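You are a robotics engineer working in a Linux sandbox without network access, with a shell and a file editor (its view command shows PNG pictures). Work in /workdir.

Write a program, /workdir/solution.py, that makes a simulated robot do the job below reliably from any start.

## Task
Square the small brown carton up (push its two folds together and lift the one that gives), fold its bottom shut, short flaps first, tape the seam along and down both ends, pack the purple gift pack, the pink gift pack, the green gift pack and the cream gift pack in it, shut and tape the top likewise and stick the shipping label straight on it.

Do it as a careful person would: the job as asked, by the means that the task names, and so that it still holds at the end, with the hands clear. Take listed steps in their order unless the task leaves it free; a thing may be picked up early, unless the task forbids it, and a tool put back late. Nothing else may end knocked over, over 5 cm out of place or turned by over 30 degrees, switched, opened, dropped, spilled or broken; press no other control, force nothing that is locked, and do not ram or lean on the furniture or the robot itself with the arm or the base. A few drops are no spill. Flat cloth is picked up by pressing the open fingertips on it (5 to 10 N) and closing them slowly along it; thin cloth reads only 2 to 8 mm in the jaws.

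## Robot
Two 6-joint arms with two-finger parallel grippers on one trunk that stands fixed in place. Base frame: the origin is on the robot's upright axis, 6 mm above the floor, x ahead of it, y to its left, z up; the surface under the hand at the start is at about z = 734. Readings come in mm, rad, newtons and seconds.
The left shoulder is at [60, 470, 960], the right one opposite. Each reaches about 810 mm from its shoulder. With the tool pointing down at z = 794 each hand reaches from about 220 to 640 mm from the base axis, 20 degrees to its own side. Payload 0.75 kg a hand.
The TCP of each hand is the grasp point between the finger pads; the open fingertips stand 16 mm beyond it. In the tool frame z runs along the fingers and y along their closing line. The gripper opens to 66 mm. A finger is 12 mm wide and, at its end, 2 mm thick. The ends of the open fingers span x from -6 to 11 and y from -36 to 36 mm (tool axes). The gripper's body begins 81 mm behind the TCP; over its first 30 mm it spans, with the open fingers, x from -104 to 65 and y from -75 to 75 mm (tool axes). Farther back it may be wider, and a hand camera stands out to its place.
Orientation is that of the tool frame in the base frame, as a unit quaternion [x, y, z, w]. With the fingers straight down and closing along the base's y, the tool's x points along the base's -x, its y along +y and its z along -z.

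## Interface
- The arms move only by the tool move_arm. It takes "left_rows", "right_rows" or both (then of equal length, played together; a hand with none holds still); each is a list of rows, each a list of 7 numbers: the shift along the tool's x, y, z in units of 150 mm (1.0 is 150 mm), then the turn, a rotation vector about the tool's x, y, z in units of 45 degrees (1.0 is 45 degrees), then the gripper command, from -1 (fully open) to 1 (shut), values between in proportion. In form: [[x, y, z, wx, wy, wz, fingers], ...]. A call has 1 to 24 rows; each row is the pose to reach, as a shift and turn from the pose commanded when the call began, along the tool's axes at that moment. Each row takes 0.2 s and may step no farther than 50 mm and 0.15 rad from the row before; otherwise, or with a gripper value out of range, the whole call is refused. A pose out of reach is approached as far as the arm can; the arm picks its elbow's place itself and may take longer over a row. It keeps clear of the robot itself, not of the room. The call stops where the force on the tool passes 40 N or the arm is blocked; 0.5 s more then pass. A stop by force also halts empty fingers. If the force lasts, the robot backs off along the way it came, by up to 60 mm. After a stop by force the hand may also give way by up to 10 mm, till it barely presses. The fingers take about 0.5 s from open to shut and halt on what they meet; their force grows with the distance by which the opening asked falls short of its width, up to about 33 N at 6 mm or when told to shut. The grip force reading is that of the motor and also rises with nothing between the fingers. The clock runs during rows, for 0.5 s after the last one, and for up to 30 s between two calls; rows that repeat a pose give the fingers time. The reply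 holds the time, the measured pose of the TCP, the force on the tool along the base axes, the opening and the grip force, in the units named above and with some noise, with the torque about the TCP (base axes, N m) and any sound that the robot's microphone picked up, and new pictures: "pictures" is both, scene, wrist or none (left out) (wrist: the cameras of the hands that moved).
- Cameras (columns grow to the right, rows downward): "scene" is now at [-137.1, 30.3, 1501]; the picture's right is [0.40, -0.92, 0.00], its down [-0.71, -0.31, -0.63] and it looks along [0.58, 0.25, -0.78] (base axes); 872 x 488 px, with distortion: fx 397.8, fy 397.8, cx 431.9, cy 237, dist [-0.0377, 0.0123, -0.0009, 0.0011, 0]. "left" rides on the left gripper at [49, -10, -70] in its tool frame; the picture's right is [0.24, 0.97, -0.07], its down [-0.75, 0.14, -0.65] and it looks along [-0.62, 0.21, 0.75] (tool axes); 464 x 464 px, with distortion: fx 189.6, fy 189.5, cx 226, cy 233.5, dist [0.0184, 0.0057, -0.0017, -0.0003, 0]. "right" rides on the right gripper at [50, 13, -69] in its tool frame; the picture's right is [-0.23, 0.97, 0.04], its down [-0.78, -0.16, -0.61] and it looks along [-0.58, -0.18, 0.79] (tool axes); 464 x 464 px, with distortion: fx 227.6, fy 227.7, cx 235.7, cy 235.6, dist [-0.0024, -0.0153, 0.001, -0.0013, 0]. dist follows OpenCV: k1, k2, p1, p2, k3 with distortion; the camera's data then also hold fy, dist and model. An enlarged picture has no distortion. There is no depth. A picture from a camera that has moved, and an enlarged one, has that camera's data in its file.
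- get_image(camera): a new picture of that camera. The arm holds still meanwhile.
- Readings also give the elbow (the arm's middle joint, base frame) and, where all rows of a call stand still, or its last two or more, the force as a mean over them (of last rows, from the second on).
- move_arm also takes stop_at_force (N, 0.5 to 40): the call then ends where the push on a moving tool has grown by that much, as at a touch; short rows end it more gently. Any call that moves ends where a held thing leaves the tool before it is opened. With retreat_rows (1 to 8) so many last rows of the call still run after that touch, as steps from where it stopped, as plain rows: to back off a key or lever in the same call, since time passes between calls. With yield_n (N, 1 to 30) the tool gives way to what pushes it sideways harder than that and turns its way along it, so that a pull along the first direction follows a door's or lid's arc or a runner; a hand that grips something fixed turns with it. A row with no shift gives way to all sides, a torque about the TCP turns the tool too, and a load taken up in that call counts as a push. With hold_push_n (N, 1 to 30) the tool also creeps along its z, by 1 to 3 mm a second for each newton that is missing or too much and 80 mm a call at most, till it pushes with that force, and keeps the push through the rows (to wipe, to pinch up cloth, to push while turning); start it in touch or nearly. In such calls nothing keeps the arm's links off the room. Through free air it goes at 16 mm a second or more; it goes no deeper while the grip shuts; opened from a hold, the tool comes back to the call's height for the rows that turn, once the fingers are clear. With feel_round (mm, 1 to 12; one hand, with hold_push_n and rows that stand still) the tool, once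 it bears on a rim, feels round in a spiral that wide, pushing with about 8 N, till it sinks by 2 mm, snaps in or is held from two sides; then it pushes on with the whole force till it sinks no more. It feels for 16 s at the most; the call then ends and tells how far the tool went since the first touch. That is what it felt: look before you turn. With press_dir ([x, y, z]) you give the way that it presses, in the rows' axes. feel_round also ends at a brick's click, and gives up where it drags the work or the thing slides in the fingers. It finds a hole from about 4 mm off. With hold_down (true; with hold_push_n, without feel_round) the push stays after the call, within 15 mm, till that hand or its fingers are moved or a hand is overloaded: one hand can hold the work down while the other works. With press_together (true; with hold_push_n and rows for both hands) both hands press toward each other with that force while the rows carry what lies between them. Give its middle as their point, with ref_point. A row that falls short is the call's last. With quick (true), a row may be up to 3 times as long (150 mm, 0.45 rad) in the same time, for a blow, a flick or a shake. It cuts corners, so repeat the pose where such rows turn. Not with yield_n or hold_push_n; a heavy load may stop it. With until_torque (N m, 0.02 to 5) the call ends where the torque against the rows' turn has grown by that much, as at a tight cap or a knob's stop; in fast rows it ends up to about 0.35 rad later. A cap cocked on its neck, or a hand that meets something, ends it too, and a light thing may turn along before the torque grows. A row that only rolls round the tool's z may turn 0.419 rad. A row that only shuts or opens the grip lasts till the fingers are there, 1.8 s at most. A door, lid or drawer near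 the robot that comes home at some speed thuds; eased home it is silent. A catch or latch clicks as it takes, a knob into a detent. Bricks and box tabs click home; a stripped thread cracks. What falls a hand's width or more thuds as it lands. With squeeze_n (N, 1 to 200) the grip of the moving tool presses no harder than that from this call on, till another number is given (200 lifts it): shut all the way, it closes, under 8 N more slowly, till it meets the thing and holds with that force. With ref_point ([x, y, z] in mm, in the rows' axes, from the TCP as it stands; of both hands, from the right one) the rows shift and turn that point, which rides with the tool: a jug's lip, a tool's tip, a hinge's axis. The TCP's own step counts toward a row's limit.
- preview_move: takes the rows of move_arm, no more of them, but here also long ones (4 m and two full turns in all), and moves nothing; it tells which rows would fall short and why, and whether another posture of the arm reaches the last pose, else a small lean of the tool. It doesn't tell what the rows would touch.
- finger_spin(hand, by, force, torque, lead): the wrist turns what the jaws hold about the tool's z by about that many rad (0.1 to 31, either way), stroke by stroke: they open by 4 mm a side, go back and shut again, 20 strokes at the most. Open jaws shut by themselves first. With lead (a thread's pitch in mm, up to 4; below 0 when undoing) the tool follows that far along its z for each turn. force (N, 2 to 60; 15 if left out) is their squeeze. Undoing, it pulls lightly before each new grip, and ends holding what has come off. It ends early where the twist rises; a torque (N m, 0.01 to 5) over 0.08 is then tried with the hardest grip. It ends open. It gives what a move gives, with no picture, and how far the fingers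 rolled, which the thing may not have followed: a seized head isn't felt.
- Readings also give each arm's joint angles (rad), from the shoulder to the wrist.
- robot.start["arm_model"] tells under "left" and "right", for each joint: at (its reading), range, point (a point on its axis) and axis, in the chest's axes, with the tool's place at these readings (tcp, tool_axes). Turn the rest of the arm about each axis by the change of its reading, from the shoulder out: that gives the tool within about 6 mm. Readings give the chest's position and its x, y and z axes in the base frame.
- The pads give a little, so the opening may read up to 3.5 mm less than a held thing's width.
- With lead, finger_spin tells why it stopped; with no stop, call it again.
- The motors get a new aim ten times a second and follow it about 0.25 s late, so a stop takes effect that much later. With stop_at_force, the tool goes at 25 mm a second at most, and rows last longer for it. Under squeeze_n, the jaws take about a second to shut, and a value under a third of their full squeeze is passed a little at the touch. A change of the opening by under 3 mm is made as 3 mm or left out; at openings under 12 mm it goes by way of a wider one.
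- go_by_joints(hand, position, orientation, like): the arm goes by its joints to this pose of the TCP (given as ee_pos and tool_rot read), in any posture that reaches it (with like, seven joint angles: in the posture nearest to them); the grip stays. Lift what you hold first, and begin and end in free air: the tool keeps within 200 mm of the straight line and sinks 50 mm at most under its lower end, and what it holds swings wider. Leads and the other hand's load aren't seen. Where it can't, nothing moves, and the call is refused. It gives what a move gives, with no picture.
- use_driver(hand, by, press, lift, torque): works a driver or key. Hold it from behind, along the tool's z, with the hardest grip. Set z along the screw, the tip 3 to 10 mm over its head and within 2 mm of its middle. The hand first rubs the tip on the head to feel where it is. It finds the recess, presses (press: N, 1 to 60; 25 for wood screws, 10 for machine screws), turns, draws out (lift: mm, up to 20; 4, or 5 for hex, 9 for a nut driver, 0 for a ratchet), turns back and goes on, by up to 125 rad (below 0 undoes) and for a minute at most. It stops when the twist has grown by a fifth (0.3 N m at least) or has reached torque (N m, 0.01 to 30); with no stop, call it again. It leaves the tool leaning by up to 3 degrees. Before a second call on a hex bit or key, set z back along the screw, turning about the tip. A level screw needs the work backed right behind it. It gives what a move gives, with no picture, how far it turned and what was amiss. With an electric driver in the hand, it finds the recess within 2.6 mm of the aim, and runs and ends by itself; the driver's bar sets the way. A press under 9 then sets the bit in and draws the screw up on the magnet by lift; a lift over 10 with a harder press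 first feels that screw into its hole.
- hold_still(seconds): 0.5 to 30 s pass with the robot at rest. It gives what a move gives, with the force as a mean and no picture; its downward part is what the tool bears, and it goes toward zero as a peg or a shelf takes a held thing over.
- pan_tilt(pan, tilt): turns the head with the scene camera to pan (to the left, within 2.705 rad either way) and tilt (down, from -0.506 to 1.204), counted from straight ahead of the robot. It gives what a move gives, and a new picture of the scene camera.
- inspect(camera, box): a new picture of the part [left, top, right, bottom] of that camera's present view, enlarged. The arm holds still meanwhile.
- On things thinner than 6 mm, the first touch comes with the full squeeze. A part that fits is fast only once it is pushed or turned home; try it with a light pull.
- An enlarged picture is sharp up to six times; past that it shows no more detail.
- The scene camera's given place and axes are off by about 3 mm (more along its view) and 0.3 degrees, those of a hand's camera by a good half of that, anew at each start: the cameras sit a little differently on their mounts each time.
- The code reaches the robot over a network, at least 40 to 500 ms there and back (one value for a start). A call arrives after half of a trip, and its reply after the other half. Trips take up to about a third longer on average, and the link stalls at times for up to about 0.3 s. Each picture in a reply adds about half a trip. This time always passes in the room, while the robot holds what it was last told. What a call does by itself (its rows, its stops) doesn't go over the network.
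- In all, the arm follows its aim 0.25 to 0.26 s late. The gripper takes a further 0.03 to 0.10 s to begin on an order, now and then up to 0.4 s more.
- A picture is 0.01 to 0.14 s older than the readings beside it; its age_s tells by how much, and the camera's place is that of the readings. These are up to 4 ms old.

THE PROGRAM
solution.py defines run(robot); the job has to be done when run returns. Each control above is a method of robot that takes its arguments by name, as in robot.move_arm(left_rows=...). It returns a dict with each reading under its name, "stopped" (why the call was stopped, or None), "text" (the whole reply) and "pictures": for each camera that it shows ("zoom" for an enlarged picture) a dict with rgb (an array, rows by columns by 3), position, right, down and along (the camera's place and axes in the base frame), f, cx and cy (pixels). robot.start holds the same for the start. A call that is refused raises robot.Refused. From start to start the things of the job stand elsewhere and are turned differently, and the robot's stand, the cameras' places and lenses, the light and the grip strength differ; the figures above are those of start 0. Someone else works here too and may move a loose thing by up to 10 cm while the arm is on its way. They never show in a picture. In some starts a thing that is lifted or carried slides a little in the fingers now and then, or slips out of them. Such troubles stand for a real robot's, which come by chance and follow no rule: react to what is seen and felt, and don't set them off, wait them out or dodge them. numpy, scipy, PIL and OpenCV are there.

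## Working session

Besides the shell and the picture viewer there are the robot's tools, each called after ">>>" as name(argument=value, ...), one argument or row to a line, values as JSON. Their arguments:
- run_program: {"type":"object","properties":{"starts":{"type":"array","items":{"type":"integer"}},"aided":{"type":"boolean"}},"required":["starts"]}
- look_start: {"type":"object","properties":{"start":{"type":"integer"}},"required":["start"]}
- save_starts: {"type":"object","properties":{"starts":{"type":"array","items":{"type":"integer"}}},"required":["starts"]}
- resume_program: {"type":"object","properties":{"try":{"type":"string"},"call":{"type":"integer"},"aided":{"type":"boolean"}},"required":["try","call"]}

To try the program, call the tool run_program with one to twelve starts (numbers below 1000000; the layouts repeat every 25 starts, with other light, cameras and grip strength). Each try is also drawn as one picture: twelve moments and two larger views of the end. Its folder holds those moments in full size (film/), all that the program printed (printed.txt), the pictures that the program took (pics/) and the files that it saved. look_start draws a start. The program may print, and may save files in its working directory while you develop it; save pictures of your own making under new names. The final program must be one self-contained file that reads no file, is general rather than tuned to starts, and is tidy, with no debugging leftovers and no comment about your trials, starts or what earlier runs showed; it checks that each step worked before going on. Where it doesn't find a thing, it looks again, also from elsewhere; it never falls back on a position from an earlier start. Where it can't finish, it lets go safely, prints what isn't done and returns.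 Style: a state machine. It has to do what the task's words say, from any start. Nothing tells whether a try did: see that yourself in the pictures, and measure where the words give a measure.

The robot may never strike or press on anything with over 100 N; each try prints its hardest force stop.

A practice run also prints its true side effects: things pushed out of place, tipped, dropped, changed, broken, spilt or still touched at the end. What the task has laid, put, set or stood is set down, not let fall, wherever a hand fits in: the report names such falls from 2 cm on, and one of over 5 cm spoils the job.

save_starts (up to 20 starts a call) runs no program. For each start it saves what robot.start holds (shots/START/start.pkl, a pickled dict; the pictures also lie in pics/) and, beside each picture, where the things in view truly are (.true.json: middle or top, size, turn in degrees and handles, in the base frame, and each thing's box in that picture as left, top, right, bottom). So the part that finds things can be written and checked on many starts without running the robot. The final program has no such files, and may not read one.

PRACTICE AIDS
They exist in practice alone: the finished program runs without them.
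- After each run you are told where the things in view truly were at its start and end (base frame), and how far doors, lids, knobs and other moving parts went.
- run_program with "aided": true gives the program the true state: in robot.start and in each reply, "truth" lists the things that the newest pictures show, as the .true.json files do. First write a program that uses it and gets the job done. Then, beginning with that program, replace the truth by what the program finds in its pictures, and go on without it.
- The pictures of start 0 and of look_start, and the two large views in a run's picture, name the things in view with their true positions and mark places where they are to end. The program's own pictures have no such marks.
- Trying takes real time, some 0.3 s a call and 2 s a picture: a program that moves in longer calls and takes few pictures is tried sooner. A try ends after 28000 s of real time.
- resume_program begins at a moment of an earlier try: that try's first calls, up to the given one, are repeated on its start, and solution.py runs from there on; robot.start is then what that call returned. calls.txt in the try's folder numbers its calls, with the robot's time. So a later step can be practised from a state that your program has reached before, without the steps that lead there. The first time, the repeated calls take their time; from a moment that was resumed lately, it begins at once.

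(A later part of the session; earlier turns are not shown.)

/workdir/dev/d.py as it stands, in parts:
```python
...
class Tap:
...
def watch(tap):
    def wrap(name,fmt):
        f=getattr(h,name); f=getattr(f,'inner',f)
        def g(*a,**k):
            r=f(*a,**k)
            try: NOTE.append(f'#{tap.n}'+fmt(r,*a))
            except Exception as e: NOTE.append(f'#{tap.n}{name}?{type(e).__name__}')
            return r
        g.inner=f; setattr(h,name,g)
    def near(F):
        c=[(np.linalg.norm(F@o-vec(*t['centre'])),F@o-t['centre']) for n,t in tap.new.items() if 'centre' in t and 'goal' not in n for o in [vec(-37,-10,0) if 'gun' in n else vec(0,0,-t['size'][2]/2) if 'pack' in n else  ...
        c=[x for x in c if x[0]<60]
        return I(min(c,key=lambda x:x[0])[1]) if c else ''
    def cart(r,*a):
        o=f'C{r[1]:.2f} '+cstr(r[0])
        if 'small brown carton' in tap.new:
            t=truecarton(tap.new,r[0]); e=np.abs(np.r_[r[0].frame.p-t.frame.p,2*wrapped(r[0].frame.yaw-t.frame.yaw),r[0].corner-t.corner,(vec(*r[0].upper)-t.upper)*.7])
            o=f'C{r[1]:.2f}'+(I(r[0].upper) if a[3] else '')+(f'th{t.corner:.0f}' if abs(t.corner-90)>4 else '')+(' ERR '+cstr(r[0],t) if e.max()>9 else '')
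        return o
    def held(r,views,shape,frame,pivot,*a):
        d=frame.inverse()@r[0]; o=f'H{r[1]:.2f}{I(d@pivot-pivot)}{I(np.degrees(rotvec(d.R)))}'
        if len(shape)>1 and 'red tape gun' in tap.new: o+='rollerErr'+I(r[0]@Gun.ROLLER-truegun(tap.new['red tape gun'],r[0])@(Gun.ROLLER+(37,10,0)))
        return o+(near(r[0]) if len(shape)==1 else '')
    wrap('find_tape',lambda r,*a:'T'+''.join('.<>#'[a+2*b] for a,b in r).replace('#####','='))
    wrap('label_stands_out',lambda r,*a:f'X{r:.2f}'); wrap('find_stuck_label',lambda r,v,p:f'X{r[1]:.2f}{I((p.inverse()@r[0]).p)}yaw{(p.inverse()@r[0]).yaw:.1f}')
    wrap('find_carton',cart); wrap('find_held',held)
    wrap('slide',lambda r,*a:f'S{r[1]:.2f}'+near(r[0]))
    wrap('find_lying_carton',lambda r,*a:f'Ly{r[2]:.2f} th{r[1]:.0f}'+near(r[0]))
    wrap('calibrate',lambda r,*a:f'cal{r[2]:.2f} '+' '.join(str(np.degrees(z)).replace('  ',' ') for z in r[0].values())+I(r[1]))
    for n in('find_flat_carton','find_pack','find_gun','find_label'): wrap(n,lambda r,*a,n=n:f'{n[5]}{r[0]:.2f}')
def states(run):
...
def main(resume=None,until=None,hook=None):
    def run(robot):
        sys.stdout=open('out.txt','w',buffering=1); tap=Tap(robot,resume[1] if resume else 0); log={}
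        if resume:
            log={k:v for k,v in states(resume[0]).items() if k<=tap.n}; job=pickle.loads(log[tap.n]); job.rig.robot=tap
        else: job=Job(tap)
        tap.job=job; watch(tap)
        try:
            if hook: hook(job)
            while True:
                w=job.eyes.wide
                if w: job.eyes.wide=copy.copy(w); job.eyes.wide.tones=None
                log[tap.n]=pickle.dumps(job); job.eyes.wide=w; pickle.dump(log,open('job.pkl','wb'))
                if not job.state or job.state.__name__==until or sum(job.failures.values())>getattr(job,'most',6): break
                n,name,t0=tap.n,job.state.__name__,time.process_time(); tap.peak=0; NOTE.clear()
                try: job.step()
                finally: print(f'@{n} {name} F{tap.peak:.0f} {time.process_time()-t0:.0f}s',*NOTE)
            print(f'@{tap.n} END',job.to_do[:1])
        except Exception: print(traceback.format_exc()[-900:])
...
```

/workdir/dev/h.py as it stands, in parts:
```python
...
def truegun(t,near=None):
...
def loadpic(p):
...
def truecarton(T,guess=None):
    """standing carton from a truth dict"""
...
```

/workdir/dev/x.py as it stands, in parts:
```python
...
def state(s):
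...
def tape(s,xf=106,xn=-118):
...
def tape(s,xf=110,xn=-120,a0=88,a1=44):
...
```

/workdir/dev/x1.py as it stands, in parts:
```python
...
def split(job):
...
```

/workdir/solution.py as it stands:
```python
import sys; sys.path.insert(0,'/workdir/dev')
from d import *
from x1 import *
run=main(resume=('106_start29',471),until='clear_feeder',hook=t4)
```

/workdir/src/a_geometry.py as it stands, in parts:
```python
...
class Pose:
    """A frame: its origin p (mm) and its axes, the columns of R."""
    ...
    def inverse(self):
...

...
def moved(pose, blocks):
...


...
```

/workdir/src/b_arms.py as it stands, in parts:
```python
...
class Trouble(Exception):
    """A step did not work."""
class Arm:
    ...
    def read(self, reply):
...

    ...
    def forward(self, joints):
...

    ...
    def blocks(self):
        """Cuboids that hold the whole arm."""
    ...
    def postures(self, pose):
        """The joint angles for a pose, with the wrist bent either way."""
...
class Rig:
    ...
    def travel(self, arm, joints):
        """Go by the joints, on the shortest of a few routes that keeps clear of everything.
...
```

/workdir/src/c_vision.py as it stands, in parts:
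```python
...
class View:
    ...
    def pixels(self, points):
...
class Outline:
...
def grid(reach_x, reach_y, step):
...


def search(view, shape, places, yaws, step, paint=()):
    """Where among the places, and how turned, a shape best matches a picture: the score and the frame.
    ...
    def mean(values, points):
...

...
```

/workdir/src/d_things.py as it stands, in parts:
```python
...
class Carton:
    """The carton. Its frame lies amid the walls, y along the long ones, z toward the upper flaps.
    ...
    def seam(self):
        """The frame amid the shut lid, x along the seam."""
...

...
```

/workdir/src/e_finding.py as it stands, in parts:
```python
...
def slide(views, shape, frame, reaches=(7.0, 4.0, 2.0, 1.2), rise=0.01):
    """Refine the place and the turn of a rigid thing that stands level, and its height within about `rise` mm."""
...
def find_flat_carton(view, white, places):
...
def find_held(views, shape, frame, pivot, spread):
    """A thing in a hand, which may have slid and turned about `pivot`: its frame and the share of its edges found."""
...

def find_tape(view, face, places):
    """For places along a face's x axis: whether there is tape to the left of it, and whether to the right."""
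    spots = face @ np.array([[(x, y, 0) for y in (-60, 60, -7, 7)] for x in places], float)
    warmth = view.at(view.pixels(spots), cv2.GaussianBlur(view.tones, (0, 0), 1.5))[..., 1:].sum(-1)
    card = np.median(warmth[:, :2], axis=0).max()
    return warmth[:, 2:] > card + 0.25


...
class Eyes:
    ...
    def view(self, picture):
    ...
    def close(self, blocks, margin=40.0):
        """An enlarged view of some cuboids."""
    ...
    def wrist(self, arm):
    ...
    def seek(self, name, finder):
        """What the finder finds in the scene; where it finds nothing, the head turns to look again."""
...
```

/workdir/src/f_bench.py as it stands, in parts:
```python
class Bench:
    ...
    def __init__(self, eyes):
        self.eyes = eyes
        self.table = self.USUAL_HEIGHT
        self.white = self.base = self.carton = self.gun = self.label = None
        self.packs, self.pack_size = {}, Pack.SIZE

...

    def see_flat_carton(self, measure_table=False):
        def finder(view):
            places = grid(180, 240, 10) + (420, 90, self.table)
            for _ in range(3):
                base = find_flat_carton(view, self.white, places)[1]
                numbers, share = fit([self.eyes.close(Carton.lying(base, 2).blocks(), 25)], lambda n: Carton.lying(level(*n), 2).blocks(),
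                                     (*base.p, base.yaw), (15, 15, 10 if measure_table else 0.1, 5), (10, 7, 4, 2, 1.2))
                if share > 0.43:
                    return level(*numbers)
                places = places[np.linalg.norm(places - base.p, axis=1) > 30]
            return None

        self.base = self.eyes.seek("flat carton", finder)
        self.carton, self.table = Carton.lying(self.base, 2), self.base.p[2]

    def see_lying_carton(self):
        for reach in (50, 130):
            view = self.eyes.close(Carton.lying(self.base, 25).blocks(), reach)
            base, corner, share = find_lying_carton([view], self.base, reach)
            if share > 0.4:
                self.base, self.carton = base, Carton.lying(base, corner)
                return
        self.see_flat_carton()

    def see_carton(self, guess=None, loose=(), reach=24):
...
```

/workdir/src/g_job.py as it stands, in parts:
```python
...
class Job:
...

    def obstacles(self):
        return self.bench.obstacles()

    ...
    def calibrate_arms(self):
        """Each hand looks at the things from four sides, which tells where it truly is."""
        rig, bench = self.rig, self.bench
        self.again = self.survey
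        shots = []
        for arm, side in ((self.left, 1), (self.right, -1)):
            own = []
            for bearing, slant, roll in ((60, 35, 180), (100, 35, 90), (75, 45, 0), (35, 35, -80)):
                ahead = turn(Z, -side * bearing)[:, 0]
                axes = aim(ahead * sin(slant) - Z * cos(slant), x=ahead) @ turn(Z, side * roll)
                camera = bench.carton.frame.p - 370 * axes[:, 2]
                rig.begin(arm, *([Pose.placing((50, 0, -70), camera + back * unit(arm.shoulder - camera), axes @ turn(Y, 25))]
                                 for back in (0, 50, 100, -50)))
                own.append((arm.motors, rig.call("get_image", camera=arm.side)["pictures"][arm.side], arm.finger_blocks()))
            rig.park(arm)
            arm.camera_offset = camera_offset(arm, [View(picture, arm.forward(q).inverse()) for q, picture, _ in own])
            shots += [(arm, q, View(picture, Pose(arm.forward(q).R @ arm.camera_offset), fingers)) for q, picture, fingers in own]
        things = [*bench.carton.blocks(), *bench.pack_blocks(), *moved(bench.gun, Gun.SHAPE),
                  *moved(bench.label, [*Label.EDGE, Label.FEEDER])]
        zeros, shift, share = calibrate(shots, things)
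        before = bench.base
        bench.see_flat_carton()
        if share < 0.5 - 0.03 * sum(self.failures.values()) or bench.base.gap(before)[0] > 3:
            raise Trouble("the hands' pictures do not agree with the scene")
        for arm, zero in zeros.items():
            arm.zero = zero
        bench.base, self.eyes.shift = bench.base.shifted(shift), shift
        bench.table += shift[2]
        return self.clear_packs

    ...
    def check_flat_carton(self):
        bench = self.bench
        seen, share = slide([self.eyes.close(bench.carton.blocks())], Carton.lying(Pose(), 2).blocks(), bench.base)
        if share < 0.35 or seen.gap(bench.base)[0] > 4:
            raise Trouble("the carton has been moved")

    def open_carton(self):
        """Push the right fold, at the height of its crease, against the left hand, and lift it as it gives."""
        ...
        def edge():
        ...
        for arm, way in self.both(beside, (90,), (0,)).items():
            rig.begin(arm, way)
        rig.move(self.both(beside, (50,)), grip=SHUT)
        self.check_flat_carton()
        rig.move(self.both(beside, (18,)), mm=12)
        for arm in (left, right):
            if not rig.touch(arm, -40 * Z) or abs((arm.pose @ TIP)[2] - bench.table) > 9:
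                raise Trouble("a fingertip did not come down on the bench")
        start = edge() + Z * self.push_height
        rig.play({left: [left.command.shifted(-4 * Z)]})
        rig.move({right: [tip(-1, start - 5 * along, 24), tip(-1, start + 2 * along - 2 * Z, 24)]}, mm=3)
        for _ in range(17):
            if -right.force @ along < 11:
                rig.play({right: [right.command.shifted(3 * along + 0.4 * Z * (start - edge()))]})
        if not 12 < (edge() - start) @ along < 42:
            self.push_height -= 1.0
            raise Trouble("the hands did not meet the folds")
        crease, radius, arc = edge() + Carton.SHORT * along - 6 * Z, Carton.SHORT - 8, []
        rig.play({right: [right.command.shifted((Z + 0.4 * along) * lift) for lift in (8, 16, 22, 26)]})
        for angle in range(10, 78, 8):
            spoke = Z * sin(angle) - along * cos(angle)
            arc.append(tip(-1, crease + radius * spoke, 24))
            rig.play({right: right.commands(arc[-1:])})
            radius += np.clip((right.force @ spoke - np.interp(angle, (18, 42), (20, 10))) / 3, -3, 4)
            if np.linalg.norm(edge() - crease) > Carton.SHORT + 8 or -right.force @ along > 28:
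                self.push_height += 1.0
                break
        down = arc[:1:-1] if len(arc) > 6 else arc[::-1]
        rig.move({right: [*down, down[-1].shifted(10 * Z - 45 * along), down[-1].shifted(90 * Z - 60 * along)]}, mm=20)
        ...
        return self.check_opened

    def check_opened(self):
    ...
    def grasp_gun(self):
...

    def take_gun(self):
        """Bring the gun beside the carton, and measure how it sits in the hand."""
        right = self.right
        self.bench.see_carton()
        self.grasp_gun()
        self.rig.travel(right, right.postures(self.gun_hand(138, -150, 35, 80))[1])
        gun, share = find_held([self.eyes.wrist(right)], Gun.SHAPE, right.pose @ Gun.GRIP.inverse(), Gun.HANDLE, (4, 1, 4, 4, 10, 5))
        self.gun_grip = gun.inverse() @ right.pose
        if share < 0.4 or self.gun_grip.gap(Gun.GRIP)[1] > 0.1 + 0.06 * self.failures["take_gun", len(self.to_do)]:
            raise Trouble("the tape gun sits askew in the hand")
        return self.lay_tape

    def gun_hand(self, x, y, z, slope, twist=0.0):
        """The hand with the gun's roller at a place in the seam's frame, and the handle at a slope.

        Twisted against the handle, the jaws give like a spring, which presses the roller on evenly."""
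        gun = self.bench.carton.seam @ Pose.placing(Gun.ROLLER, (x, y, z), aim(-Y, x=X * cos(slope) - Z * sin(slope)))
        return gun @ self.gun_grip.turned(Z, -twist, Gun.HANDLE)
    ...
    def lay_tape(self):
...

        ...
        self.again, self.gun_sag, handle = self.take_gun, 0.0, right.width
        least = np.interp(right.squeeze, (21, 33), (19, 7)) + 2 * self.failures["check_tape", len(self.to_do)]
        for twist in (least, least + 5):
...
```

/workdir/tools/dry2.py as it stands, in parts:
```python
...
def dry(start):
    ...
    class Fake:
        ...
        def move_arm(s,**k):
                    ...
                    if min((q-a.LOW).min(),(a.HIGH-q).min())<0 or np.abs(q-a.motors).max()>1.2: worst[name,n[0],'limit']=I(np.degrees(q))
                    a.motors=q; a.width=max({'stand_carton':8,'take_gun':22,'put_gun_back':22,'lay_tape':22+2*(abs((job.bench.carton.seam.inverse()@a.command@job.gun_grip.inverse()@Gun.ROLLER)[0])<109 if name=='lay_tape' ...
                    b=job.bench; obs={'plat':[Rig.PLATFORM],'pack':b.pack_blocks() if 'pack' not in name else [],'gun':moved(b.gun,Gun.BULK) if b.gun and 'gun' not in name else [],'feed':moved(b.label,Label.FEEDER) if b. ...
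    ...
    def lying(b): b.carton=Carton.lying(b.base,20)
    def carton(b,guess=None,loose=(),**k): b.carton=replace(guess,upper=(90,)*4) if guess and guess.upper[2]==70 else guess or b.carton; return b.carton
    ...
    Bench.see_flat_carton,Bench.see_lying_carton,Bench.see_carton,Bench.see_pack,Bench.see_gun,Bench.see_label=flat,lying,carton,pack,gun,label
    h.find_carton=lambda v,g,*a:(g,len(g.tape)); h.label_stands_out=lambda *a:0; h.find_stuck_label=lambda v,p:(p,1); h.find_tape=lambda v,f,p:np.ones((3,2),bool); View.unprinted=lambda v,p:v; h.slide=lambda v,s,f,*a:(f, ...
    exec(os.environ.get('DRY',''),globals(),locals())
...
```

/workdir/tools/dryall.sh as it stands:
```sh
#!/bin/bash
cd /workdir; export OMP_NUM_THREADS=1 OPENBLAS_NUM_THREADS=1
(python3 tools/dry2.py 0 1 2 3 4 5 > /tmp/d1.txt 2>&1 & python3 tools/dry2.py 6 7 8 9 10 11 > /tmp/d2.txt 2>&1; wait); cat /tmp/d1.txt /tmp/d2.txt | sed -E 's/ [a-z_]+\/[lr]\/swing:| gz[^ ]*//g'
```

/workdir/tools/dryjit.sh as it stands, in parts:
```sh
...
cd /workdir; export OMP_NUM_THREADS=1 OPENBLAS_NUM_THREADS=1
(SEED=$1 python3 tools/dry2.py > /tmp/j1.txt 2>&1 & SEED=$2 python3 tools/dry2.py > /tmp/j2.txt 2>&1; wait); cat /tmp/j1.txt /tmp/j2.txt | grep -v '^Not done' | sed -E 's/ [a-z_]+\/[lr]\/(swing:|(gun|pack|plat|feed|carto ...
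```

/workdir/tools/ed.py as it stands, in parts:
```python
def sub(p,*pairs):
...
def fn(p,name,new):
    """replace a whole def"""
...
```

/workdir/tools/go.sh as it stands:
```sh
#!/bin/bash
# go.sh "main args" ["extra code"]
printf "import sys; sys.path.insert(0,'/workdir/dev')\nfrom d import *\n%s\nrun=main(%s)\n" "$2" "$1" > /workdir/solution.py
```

View /workdir/v/a.png

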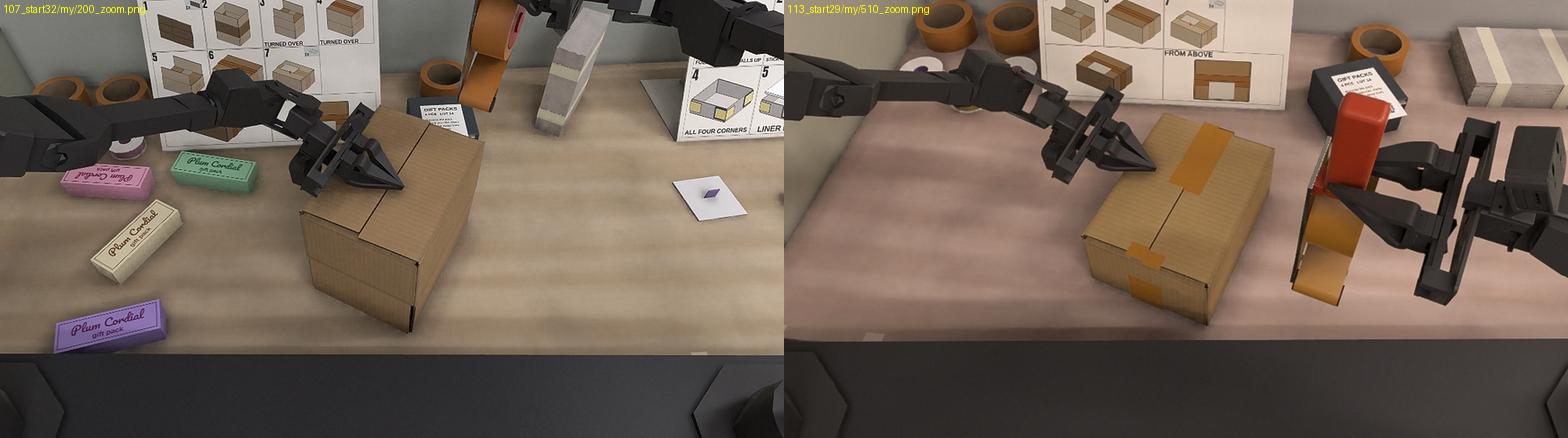

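```bash
cd /workdir && cd tools && python3 - <<'E'
from ed import *
sub('e','def find_tape(view, face, places):','''def find_band(view, gun):
    """How far along its roller's axis a held gun lies off, by the edges of its band of tape, and how plain these are."""
    spots = gun @ (np.linspace(0.6, 1, 9)[:, None, None] * Gun.ROLLER + np.arange(-50, 51)[:, None] * Z)
    warmth = view.at(view.pixels(spots))[..., 1:].sum(-1).mean(0)
    scores = np.correlate(warmth, np.repeat((-1, 1, 0, 1, -1), (8, 8, 33, 8, 8)) / 16)
    return scores.argmax() - len(scores) // 2, scores.max()


def find_tape(view, face, places):''')
E
cd ..; cat > /tmp/t.py <<'E'
import sys; sys.path.insert(0,'/workdir/dev'); from d import *
for R,k,ns in (('107_start32',192,(200,212)),('109_start32',192,(200,241)),('112_start29',471,(477,502)),('111_start29',471,(477,506)),('113_start29',471,(510,))):
    j=pickle.loads(states(R)[k])
    for n in ns:
        c=loadpic(f'/workdir/runs/{R}/my/{n}_zoom.png'); v=j.eyes.view(c); v.screens=[]
        gun=j.right.forward(np.array(c['arms']['right']['q']))@j.gun_grip.inverse()
        t=truegun(c['truth']['red tape gun'],gun)@(Gun.ROLLER+(37,10,0)); ce=truecarton(c['truth'],j.bench.carton).seam.p-j.bench.carton.seam.p
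        print(R,n,find_band(v,gun),'true',I(gun.inverse()@t-Gun.ROLLER),'rel',I(gun.inverse()@(t-ce)-Gun.ROLLER))
E
OMP_NUM_THREADS=1 python3 /tmp/t.py
```

```text
107_start32 200 (np.int64(-5), np.float64(0.662622693926096)) true [1,-2,-5] rel [0,0,-4]
107_start32 212 (np.int64(-5), np.float64(0.648622177541256)) true [3,0,-7] rel [3,2,-7]
109_start32 200 (np.int64(4), np.float64(0.7185349697247148)) true [6,33,-6] rel [6,35,-5]
109_start32 241 (np.int64(-2), np.float64(0.5996417086571455)) true [9,-15,-5] rel [9,-13,-3]
112_start29 477 (np.int64(-5), np.float64(0.5324679538607597)) true [-2,19,-8] rel [-5,19,-12]
112_start29 502 (np.int64(-1), np.float64(0.38763012550771236)) true [4,-5,1] rel [1,-5,-2]
111_start29 477 (np.int64(-12), np.float64(0.5471655838191509)) true [-3,-5,-8] rel [-6,-6,-12]
111_start29 506 (np.int64(7), np.float64(0.4494889862835407)) true [1,-8,12] rel [-2,-9,8]
113_start29 510 (np.int64(5), np.float64(0.4971010126173496)) true [12,-7,8] rel [9,-8,5]
```

```bash
cd /workdir && cd tools && python3 - <<'E'
from ed import *
fn('g','take_gun','''
    def take_gun(self):
        """Bring the gun beside the carton, and measure how it sits in the hand and where the head sees its tape.

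        Where tape did not stick before, the next pass runs a little to one side."""
        right = self.right
        self.bench.see_carton()
        self.grasp_gun()
        self.rig.travel(right, right.postures(self.gun_hand(138, -150, 35, 80))[1])
        gun, share = find_held([self.eyes.wrist(right)], Gun.SHAPE, right.pose @ Gun.GRIP.inverse(), Gun.HANDLE, (4, 1, 4, 4, 10, 5))
        if share < 0.4 or (gun @ Gun.GRIP).gap(right.pose)[1] > 0.1 + 0.06 * self.setbacks(self.take_gun):
            raise Trouble("the tape gun sits askew in the hand")
        aside, plainness = find_band(self.eyes.close(moved(gun, Gun.BULK)), gun)
        aside = aside * (plainness > 0.2) + (0, 5, -5)[self.setbacks(self.lay_tape, self.check_tape) % 3]
        self.gun_grip = (gun @ Pose(aside * Z)).inverse() @ right.pose
        return self.lay_tape
''')
sub('g','2 * self.failures["check_tape", len(self.to_do)]','2 * self.setbacks(self.check_tape)',
'''    def obstacles(self):
        return self.bench''','''    def setbacks(self, *states):
        """How often these states have failed since something was last ticked off."""
        return sum(self.failures[state.__name__, len(self.to_do)] for state in states)

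    def obstacles(self):
        return self.bench''')
sub('dev/d.py',"    wrap('find_carton',cart);","    wrap('find_band',lambda r,*a:f'B{r[0]},{r[1]:.2f}'); wrap('find_carton',cart);")
sub('tools/dry2.py',"h.label_stands_out=","h.find_band=lambda *a:(0,1); h.label_stands_out=")
E
cd ..; cat > tools/arc.py <<'E'
import sys; sys.path.insert(0,'/workdir/dev'); from d import *
for R in sorted(sum((glob.glob(f'/workdir/runs/{r}*') for r in sys.argv[1:]),[])):
    O=open(R+'/out.txt').read(); L=re.split(r'\n(?=#)',open(R+'/full.txt').read()); C={int(l.split()[0][1:]):l for l in L}
    for a,b,th in re.findall(r'@(\d+) open_carton.*\n(?:[^@].*\n)*@(\d+) check_opened.*? th(\d+)',O):
        rows=[(C[n].split()[1],eval(m[1]),eval(m[2])) for n in range(int(a)+1,int(b)+1) if (m:=re.search(r'^#\d+ L\d+ move_arm r p(\S+) F(\S+)',C[n]))]
        groups=[list(g) for _,g in itertools.groupby(rows,lambda r:r[0])]; big=[i for i,g in enumerate(groups) if len(g)>2]
        if len(big)<2: print(R[14:],a,'th',th,'--'); continue
        p0=vec(*groups[big[0]][-1][1]); o=[]
        for _,p,F in groups[big[0]+1]+groups[big[0]+2]:
            d=vec(*p)-p0-(0,170,-6); an=math.degrees(math.atan2(d[2],-d[1])); o.append(f'{an:.0f}/{np.hypot(*d[1:]):.0f}/{-F[1]*cos(an)+F[2]*sin(an):.0f}')
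        print(R[14:],'th',th,*o)
E
OMP_NUM_THREADS=1 python3 tools/arc.py 102_ 104_ 106_
```

```text
102_start10 th 18 3/169/14 8/169/18 17/169/12 25/169/14 33/170/16 38/169/23 47/171/18 58/171/8 66/172/6 75/172/7
102_start11 th 18 4/168/12 8/167/13 15/169/12 22/172/19 34/167/11 40/168/24 48/169/17 58/171/5 66/172/6 74/173/8
102_start4 th 17 4/168/11 9/168/14 16/171/13 23/173/17 35/168/12 39/168/21 49/169/15 59/170/7 66/171/6 75/172/7
102_start6 th 18 4/169/12 9/168/16 17/168/9 24/169/17 34/169/15 39/169/24 50/169/10 58/169/8 66/169/7 74/168/6
102_start9 th 18 4/169/13 9/167/14 17/168/7 25/168/11 33/169/13 38/168/24 48/170/18 58/172/9 67/171/6 74/172/8
104_start0 th 18 4/168/12 8/168/15 16/168/13 24/168/18 33/169/17 40/169/21 48/171/17 58/171/6 66/171/7 74/173/5
104_start1 th 19 4/169/13 8/169/16 16/170/14 25/170/16 34/171/16 39/171/24 51/173/9 59/173/10 67/173/9 74/173/8
104_start10 th 18 3/169/14 8/170/16 17/170/12 26/171/12 31/171/19 39/171/21 47/171/20 58/172/8 66/173/5 74/173/6
104_start11 th 17 3/167/13 8/167/15 15/169/13 22/173/19 34/167/9 39/167/23 48/169/17 59/171/6 66/171/6 74/173/6
104_start4 th 17 4/168/10 9/168/14 16/170/13 23/173/18 34/166/7 40/167/20 48/169/18 58/170/7 67/171/7 74/172/7
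104_start6 th 14 3/169/16 8/168/20 16/169/10 25/170/17 33/170/15 41/169/14 48/169/18 58/169/6 66/169/5 73/169/6
106_start27 th 9 5/170/11 8/168/16 15/171/15 23/172/11 34/169/17 38/170/30
106_start28 th 19 4/169/11 8/169/16 16/170/10 24/170/15 33/171/19 39/171/22 49/171/16 58/172/6 66/173/7 74/173/6
106_start29 th 18 3/169/14 10/168/13 17/169/10 25/169/13 34/169/16 39/169/23 48/170/15 58/172/10 66/171/7 74/173/6
106_start30 th 18 4/169/15 9/169/19 17/170/9 25/170/13 34/171/14 39/170/23 49/171/17 58/172/7 66/172/6 74/173/4
106_start31 th 17 4/168/13 9/167/17 16/170/11 24/170/9 33/168/15 38/167/24 50/170/9 58/170/11 67/171/10 74/172/8
106_start32 th 18 4/169/13 8/169/15 17/169/12 24/169/15 34/169/15 39/169/23 48/170/13 57/171/8 66/171/6 74/172/6
106_start33 th 18 4/169/17 9/169/16 17/172/11 23/175/18 34/168/12 41/169/13 47/170/22 56/171/15 66/172/6 74/172/8
```

```bash
cd /workdir && cd tools && python3 - <<'E'
from ed import *
fn('f','see_flat_carton','''
    def see_flat_carton(self, measure_table=False):
        def finder(view):
            places = grid(180, 240, 10) + (420, 90, self.table)
            for _ in range(4):
                base = find_flat_carton(view, self.white, places)[1]
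                base, share = slide([self.eyes.close(moved(base, shape), 25)], shape, base, (10, 7, 4, 2, 1.2), 10 if measure_table else 0.1)
                if share > 0.43:
                    return base
                places = places[np.linalg.norm(places - base.p, axis=1) > 40]
            return None

        shape = Carton.lying(Pose(), self.gape).blocks()
        self.base = self.eyes.seek("flat carton", finder)
        self.carton, self.table = Carton.lying(self.base, self.gape), self.base.p[2]
''')
sub('f','self.base, self.carton = base, Carton.lying(base, corner)','self.base, self.gape, self.carton = base, corner, Carton.lying(base, corner)',
'        self.table = self.USUAL_HEIGHT\n','        self.table, self.gape = self.USUAL_HEIGHT, 2.0\n')
sub('g','Carton.lying(Pose(), 2).blocks(), bench.base)','Carton.lying(Pose(), bench.gape).blocks(), bench.base)',
'''        start = edge() + Z * self.push_height
''','''        ajar = max(0.0, bench.gape - 4)
        start = edge() + Z * (self.push_height + Carton.SHORT * sin(ajar))
''',
'edge() + Carton.SHORT * along - 6 * Z,','edge() + Carton.SHORT * (along * cos(ajar) - Z * sin(ajar)) - 6 * Z,',
'for angle in range(10, 78, 8):','for angle in np.linspace(10 + ajar, 74, 9):','along > 28:','along > 34:')
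sub('dev/d.py',"        tap.job=job; watch(tap)","        tap.job=job; watch(tap); job.bench.__dict__.setdefault('gape',2.0)")
E
cd ..; cp runs/106_start27/job.pkl /tmp/; tools/dryall.sh | grep -oE '^[0-9]+ [0-9]+|NOREACH.*|Not done.*|.*Error.*' | paste -s;  tools/go.sh "resume=('106_start27',132),until='fold_bottom_short_flaps'"
```

```text
0 356	1 353	2 368	3 356	4 383	5 360	6 369	7 356	8 352	9 355	10 358	11 360
```

>>> resume_program(
  try="106_start27",
  call=132,
  aided=true,
)

```text
start 27: the program ran to its end; ended at 282 s after 75 calls; force stops 0; side effects: none; picture: runs/114_start27/film.png
truly, at the start (base frame, mm): small brown carton middle [434.0, 166.0, 733.0], turned -103.0 degrees; purple gift pack middle [564.0, 496.0, 749.0], turned -74.0 degrees; small brown carton inside top [391.0, 176.0, 819.0], turned -103.0 degrees; pink gift pack middle [241.0, 331.0, 749.0], turned 102.0 degrees; green gift pack middle [319.0, 455.0, 749.0], turned 98.0 degrees; cream gift pack middle [480.0, 399.0, 749.0], turned 46.0 degrees; shipping label middle [634.0, -121.0, 806.0], turned -81.0 degrees; small brown carton back bottom flap middle [306.0, 21.0, 743.0], turned to 0.0 degrees (shut 90.0, open 0.0); small brown carton back wall middle [397.0, 0.0, 743.0], turned to 178.0 degrees (shut 90.0, open 0.0); small brown carton front bottom flap middle [343.0, 186.0, 733.0], turned to 0.0 degrees (shut 90.0, open 0.0); small brown carton back top flap middle [489.0, -20.0, 743.0], turned to 0.0 degrees (shut 90.0, open 0.0); small brown carton left bottom flap middle [354.0, 220.0, 740.0], turned to 0.0 degrees (shut 90.0, open 0.0); small brown carton left wall middle [442.0, 200.0, 740.0], turned to 2.0 degrees (shut 90.0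, open 0.0); small brown carton front top flap middle [526.0, 146.0, 733.0], turned to 0.0 degrees (shut 90.0, open 0.0); small brown carton left top flap middle [530.0, 181.0, 740.0], turned to 0.0 degrees (shut 90.0, open 0.0); red tape gun middle [402.0, -305.0, 760.0], turned 57.0 degrees
truly, at the end (base frame, mm): small brown carton middle [296.0, 7.0, 867.0], turned -88.0 degrees; purple gift pack middle [564.0, 496.0, 749.0], turned -74.0 degrees; small brown carton inside top [383.0, 9.0, 912.0], turned -88.0 degrees; pink gift pack middle [239.0, 348.0, 749.0], turned 98.0 degrees; green gift pack middle [319.0, 455.0, 749.0], turned 98.0 degrees; cream gift pack middle [480.0, 399.0, 749.0], turned 46.0 degrees; shipping label middle [634.0, -121.0, 806.0], turned -81.0 degrees; small brown carton left bottom flap middle [379.0, 133.0, 957.0], turned to -0.6 degrees (shut 90.0, open 0.0); small brown carton right bottom flap middle [386.0, -111.0, 957.0], turned to -0.1 degrees (shut 90.0, open 0.0); small brown carton right wall middle [386.0, -111.0, 867.0], turned to 90.9 degrees (shut 90.0, open 0.0); small brown carton left wall middle [379.0, 132.0, 867.0], turned to 90.9 degrees (shut 90.0, open 0.0); small brown carton front bottom flap middle [296.0, 7.0, 961.0], turned to -0.7 degrees (shut 90.0, open 0.0); small brown carton back bottom flap middle [470.0, 15.0, 961.0], turned to 0.0 degrees (shut 90.0, open 0.0); small brown carton back wall middle [470.0, 15.0, 867.0], turned to 89.1 degrees (shut 90.0, open 0.0); small brown carton right top flap middle [386.0, -111.0, 778.0], turned to 0.1 degrees (shut 90.0, open 0.0); small brown carton left top flap middle [379.0, 132.0, 778.0], turned to 0.1 degrees (shut 90.0, open 0.0)
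truly, parts that move: small brown carton back bottom flap turns from 90 (shut) to 0 (open) degrees: 0 at the start, 0 to 0.1 on the way, 0 at the end; small brown carton back wall turns from 90 (shut) to 0 (open) degrees: 178 at the start, 45.6 to 178 on the way, 89.1 at the end; small brown carton front bottom flap turns from 90 (shut) to 0 (open) degrees: 0 at the start, -0.7 to 0 on the way, -0.7 at the end; small brown carton back top flap turns from 90 (shut) to 0 (open) degrees: 0 at the start, 0 to 0.1 on the way, 0.1 at the end; small brown carton left bottom flap turns from 90 (shut) to 0 (open) degrees: 0 at the start, -0.6 to 0.9 on the way, -0.6 at the end; small brown carton left wall turns from 90 (shut) to 0 (open) degrees: 2 at the start, 2 to 134.4 on the way, 90.9 at the end; small brown carton front top flap turns from 90 (shut) to 0 (open) degrees: 0 at the start, 0 to 0.2 on the way, 0.2 at the end; small brown carton left top flap turns from 90 (shut) to 0 (open) degrees: 0 at the start, 0 to 0.1 on the way, 0.1 at the end
```

```bash
cd /workdir && grep -v swing runs/114_start27/out.txt | cut -c1-150; OMP_NUM_THREADS=1 python3 tools/arc.py 114_
```

```text
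check_opened: the carton has not opened
@132 check_opened F4 2s #135Ly0.52 th9[0,2,-3]
@135 clear_packs F0 5s #136f0.20 #137S0.16 #137f0.31 #138S0.54[0,2,-3] #139p0.29 #141p0.16 #143p0.35 #145p0.51 #147g0.76 #148S0.83[2,1,-1] #149l0.70 #
@150 place_carton F0 0s
@150 open_carton F28 0s #154S0.52[0,2,-3]
@180 check_opened F5 2s #183Ly0.48 th18[1,2,-3]
@183 stand_carton F6 0s
@191 check_standing F5 4s #193C0.68th15
@193 square_carton F11 2s #198C0.70th15 #207C0.70
@207 END ['square the carton up']
114_start27 th 18 5/168/10 9/166/15 17/165/12 23/163/17 32/163/18 37/161/27 47/161/12 56/160/9 64/160/7 72/159/7
```

```bash
cd /workdir && wc -l src/*.py && cat tools/go.sh && cat tools/s.sh && cat tools/dryall.sh
```

```text
   169 src/a_geometry.py
   292 src/b_arms.py
   192 src/c_vision.py
   118 src/d_things.py
   250 src/e_finding.py
   116 src/f_bench.py
   850 src/g_job.py
  1987 total
#!/bin/bash
# go.sh "main args" ["extra code"]
printf "import sys; sys.path.insert(0,'/workdir/dev')\nfrom d import *\n%s\nrun=main(%s)\n" "$2" "$1" > /workdir/solution.py
#!/bin/bash
# s.sh runNo : troubles of each try
for d in /workdir/runs/$1_*; do echo "== $(basename $d) $(tail -1 $d/out.txt | cut -c1-100) peak $(grep -oE ' F[0-9]+ ' $d/out.txt | tr -d ' F' | sort -n | tail -1)"; grep -vE '^@|swing$' $d/out.txt | cut -c1-150 | uniq -c | head -${2:-8}; done
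#!/bin/bash
cd /workdir; export OMP_NUM_THREADS=1 OPENBLAS_NUM_THREADS=1
(python3 tools/dry2.py 0 1 2 3 4 5 > /tmp/d1.txt 2>&1 & python3 tools/dry2.py 6 7 8 9 10 11 > /tmp/d2.txt 2>&1; wait); cat /tmp/d1.txt /tmp/d2.txt | sed -E 's/ [a-z_]+\/[lr]\/swing:| gz[^ ]*//g'
```

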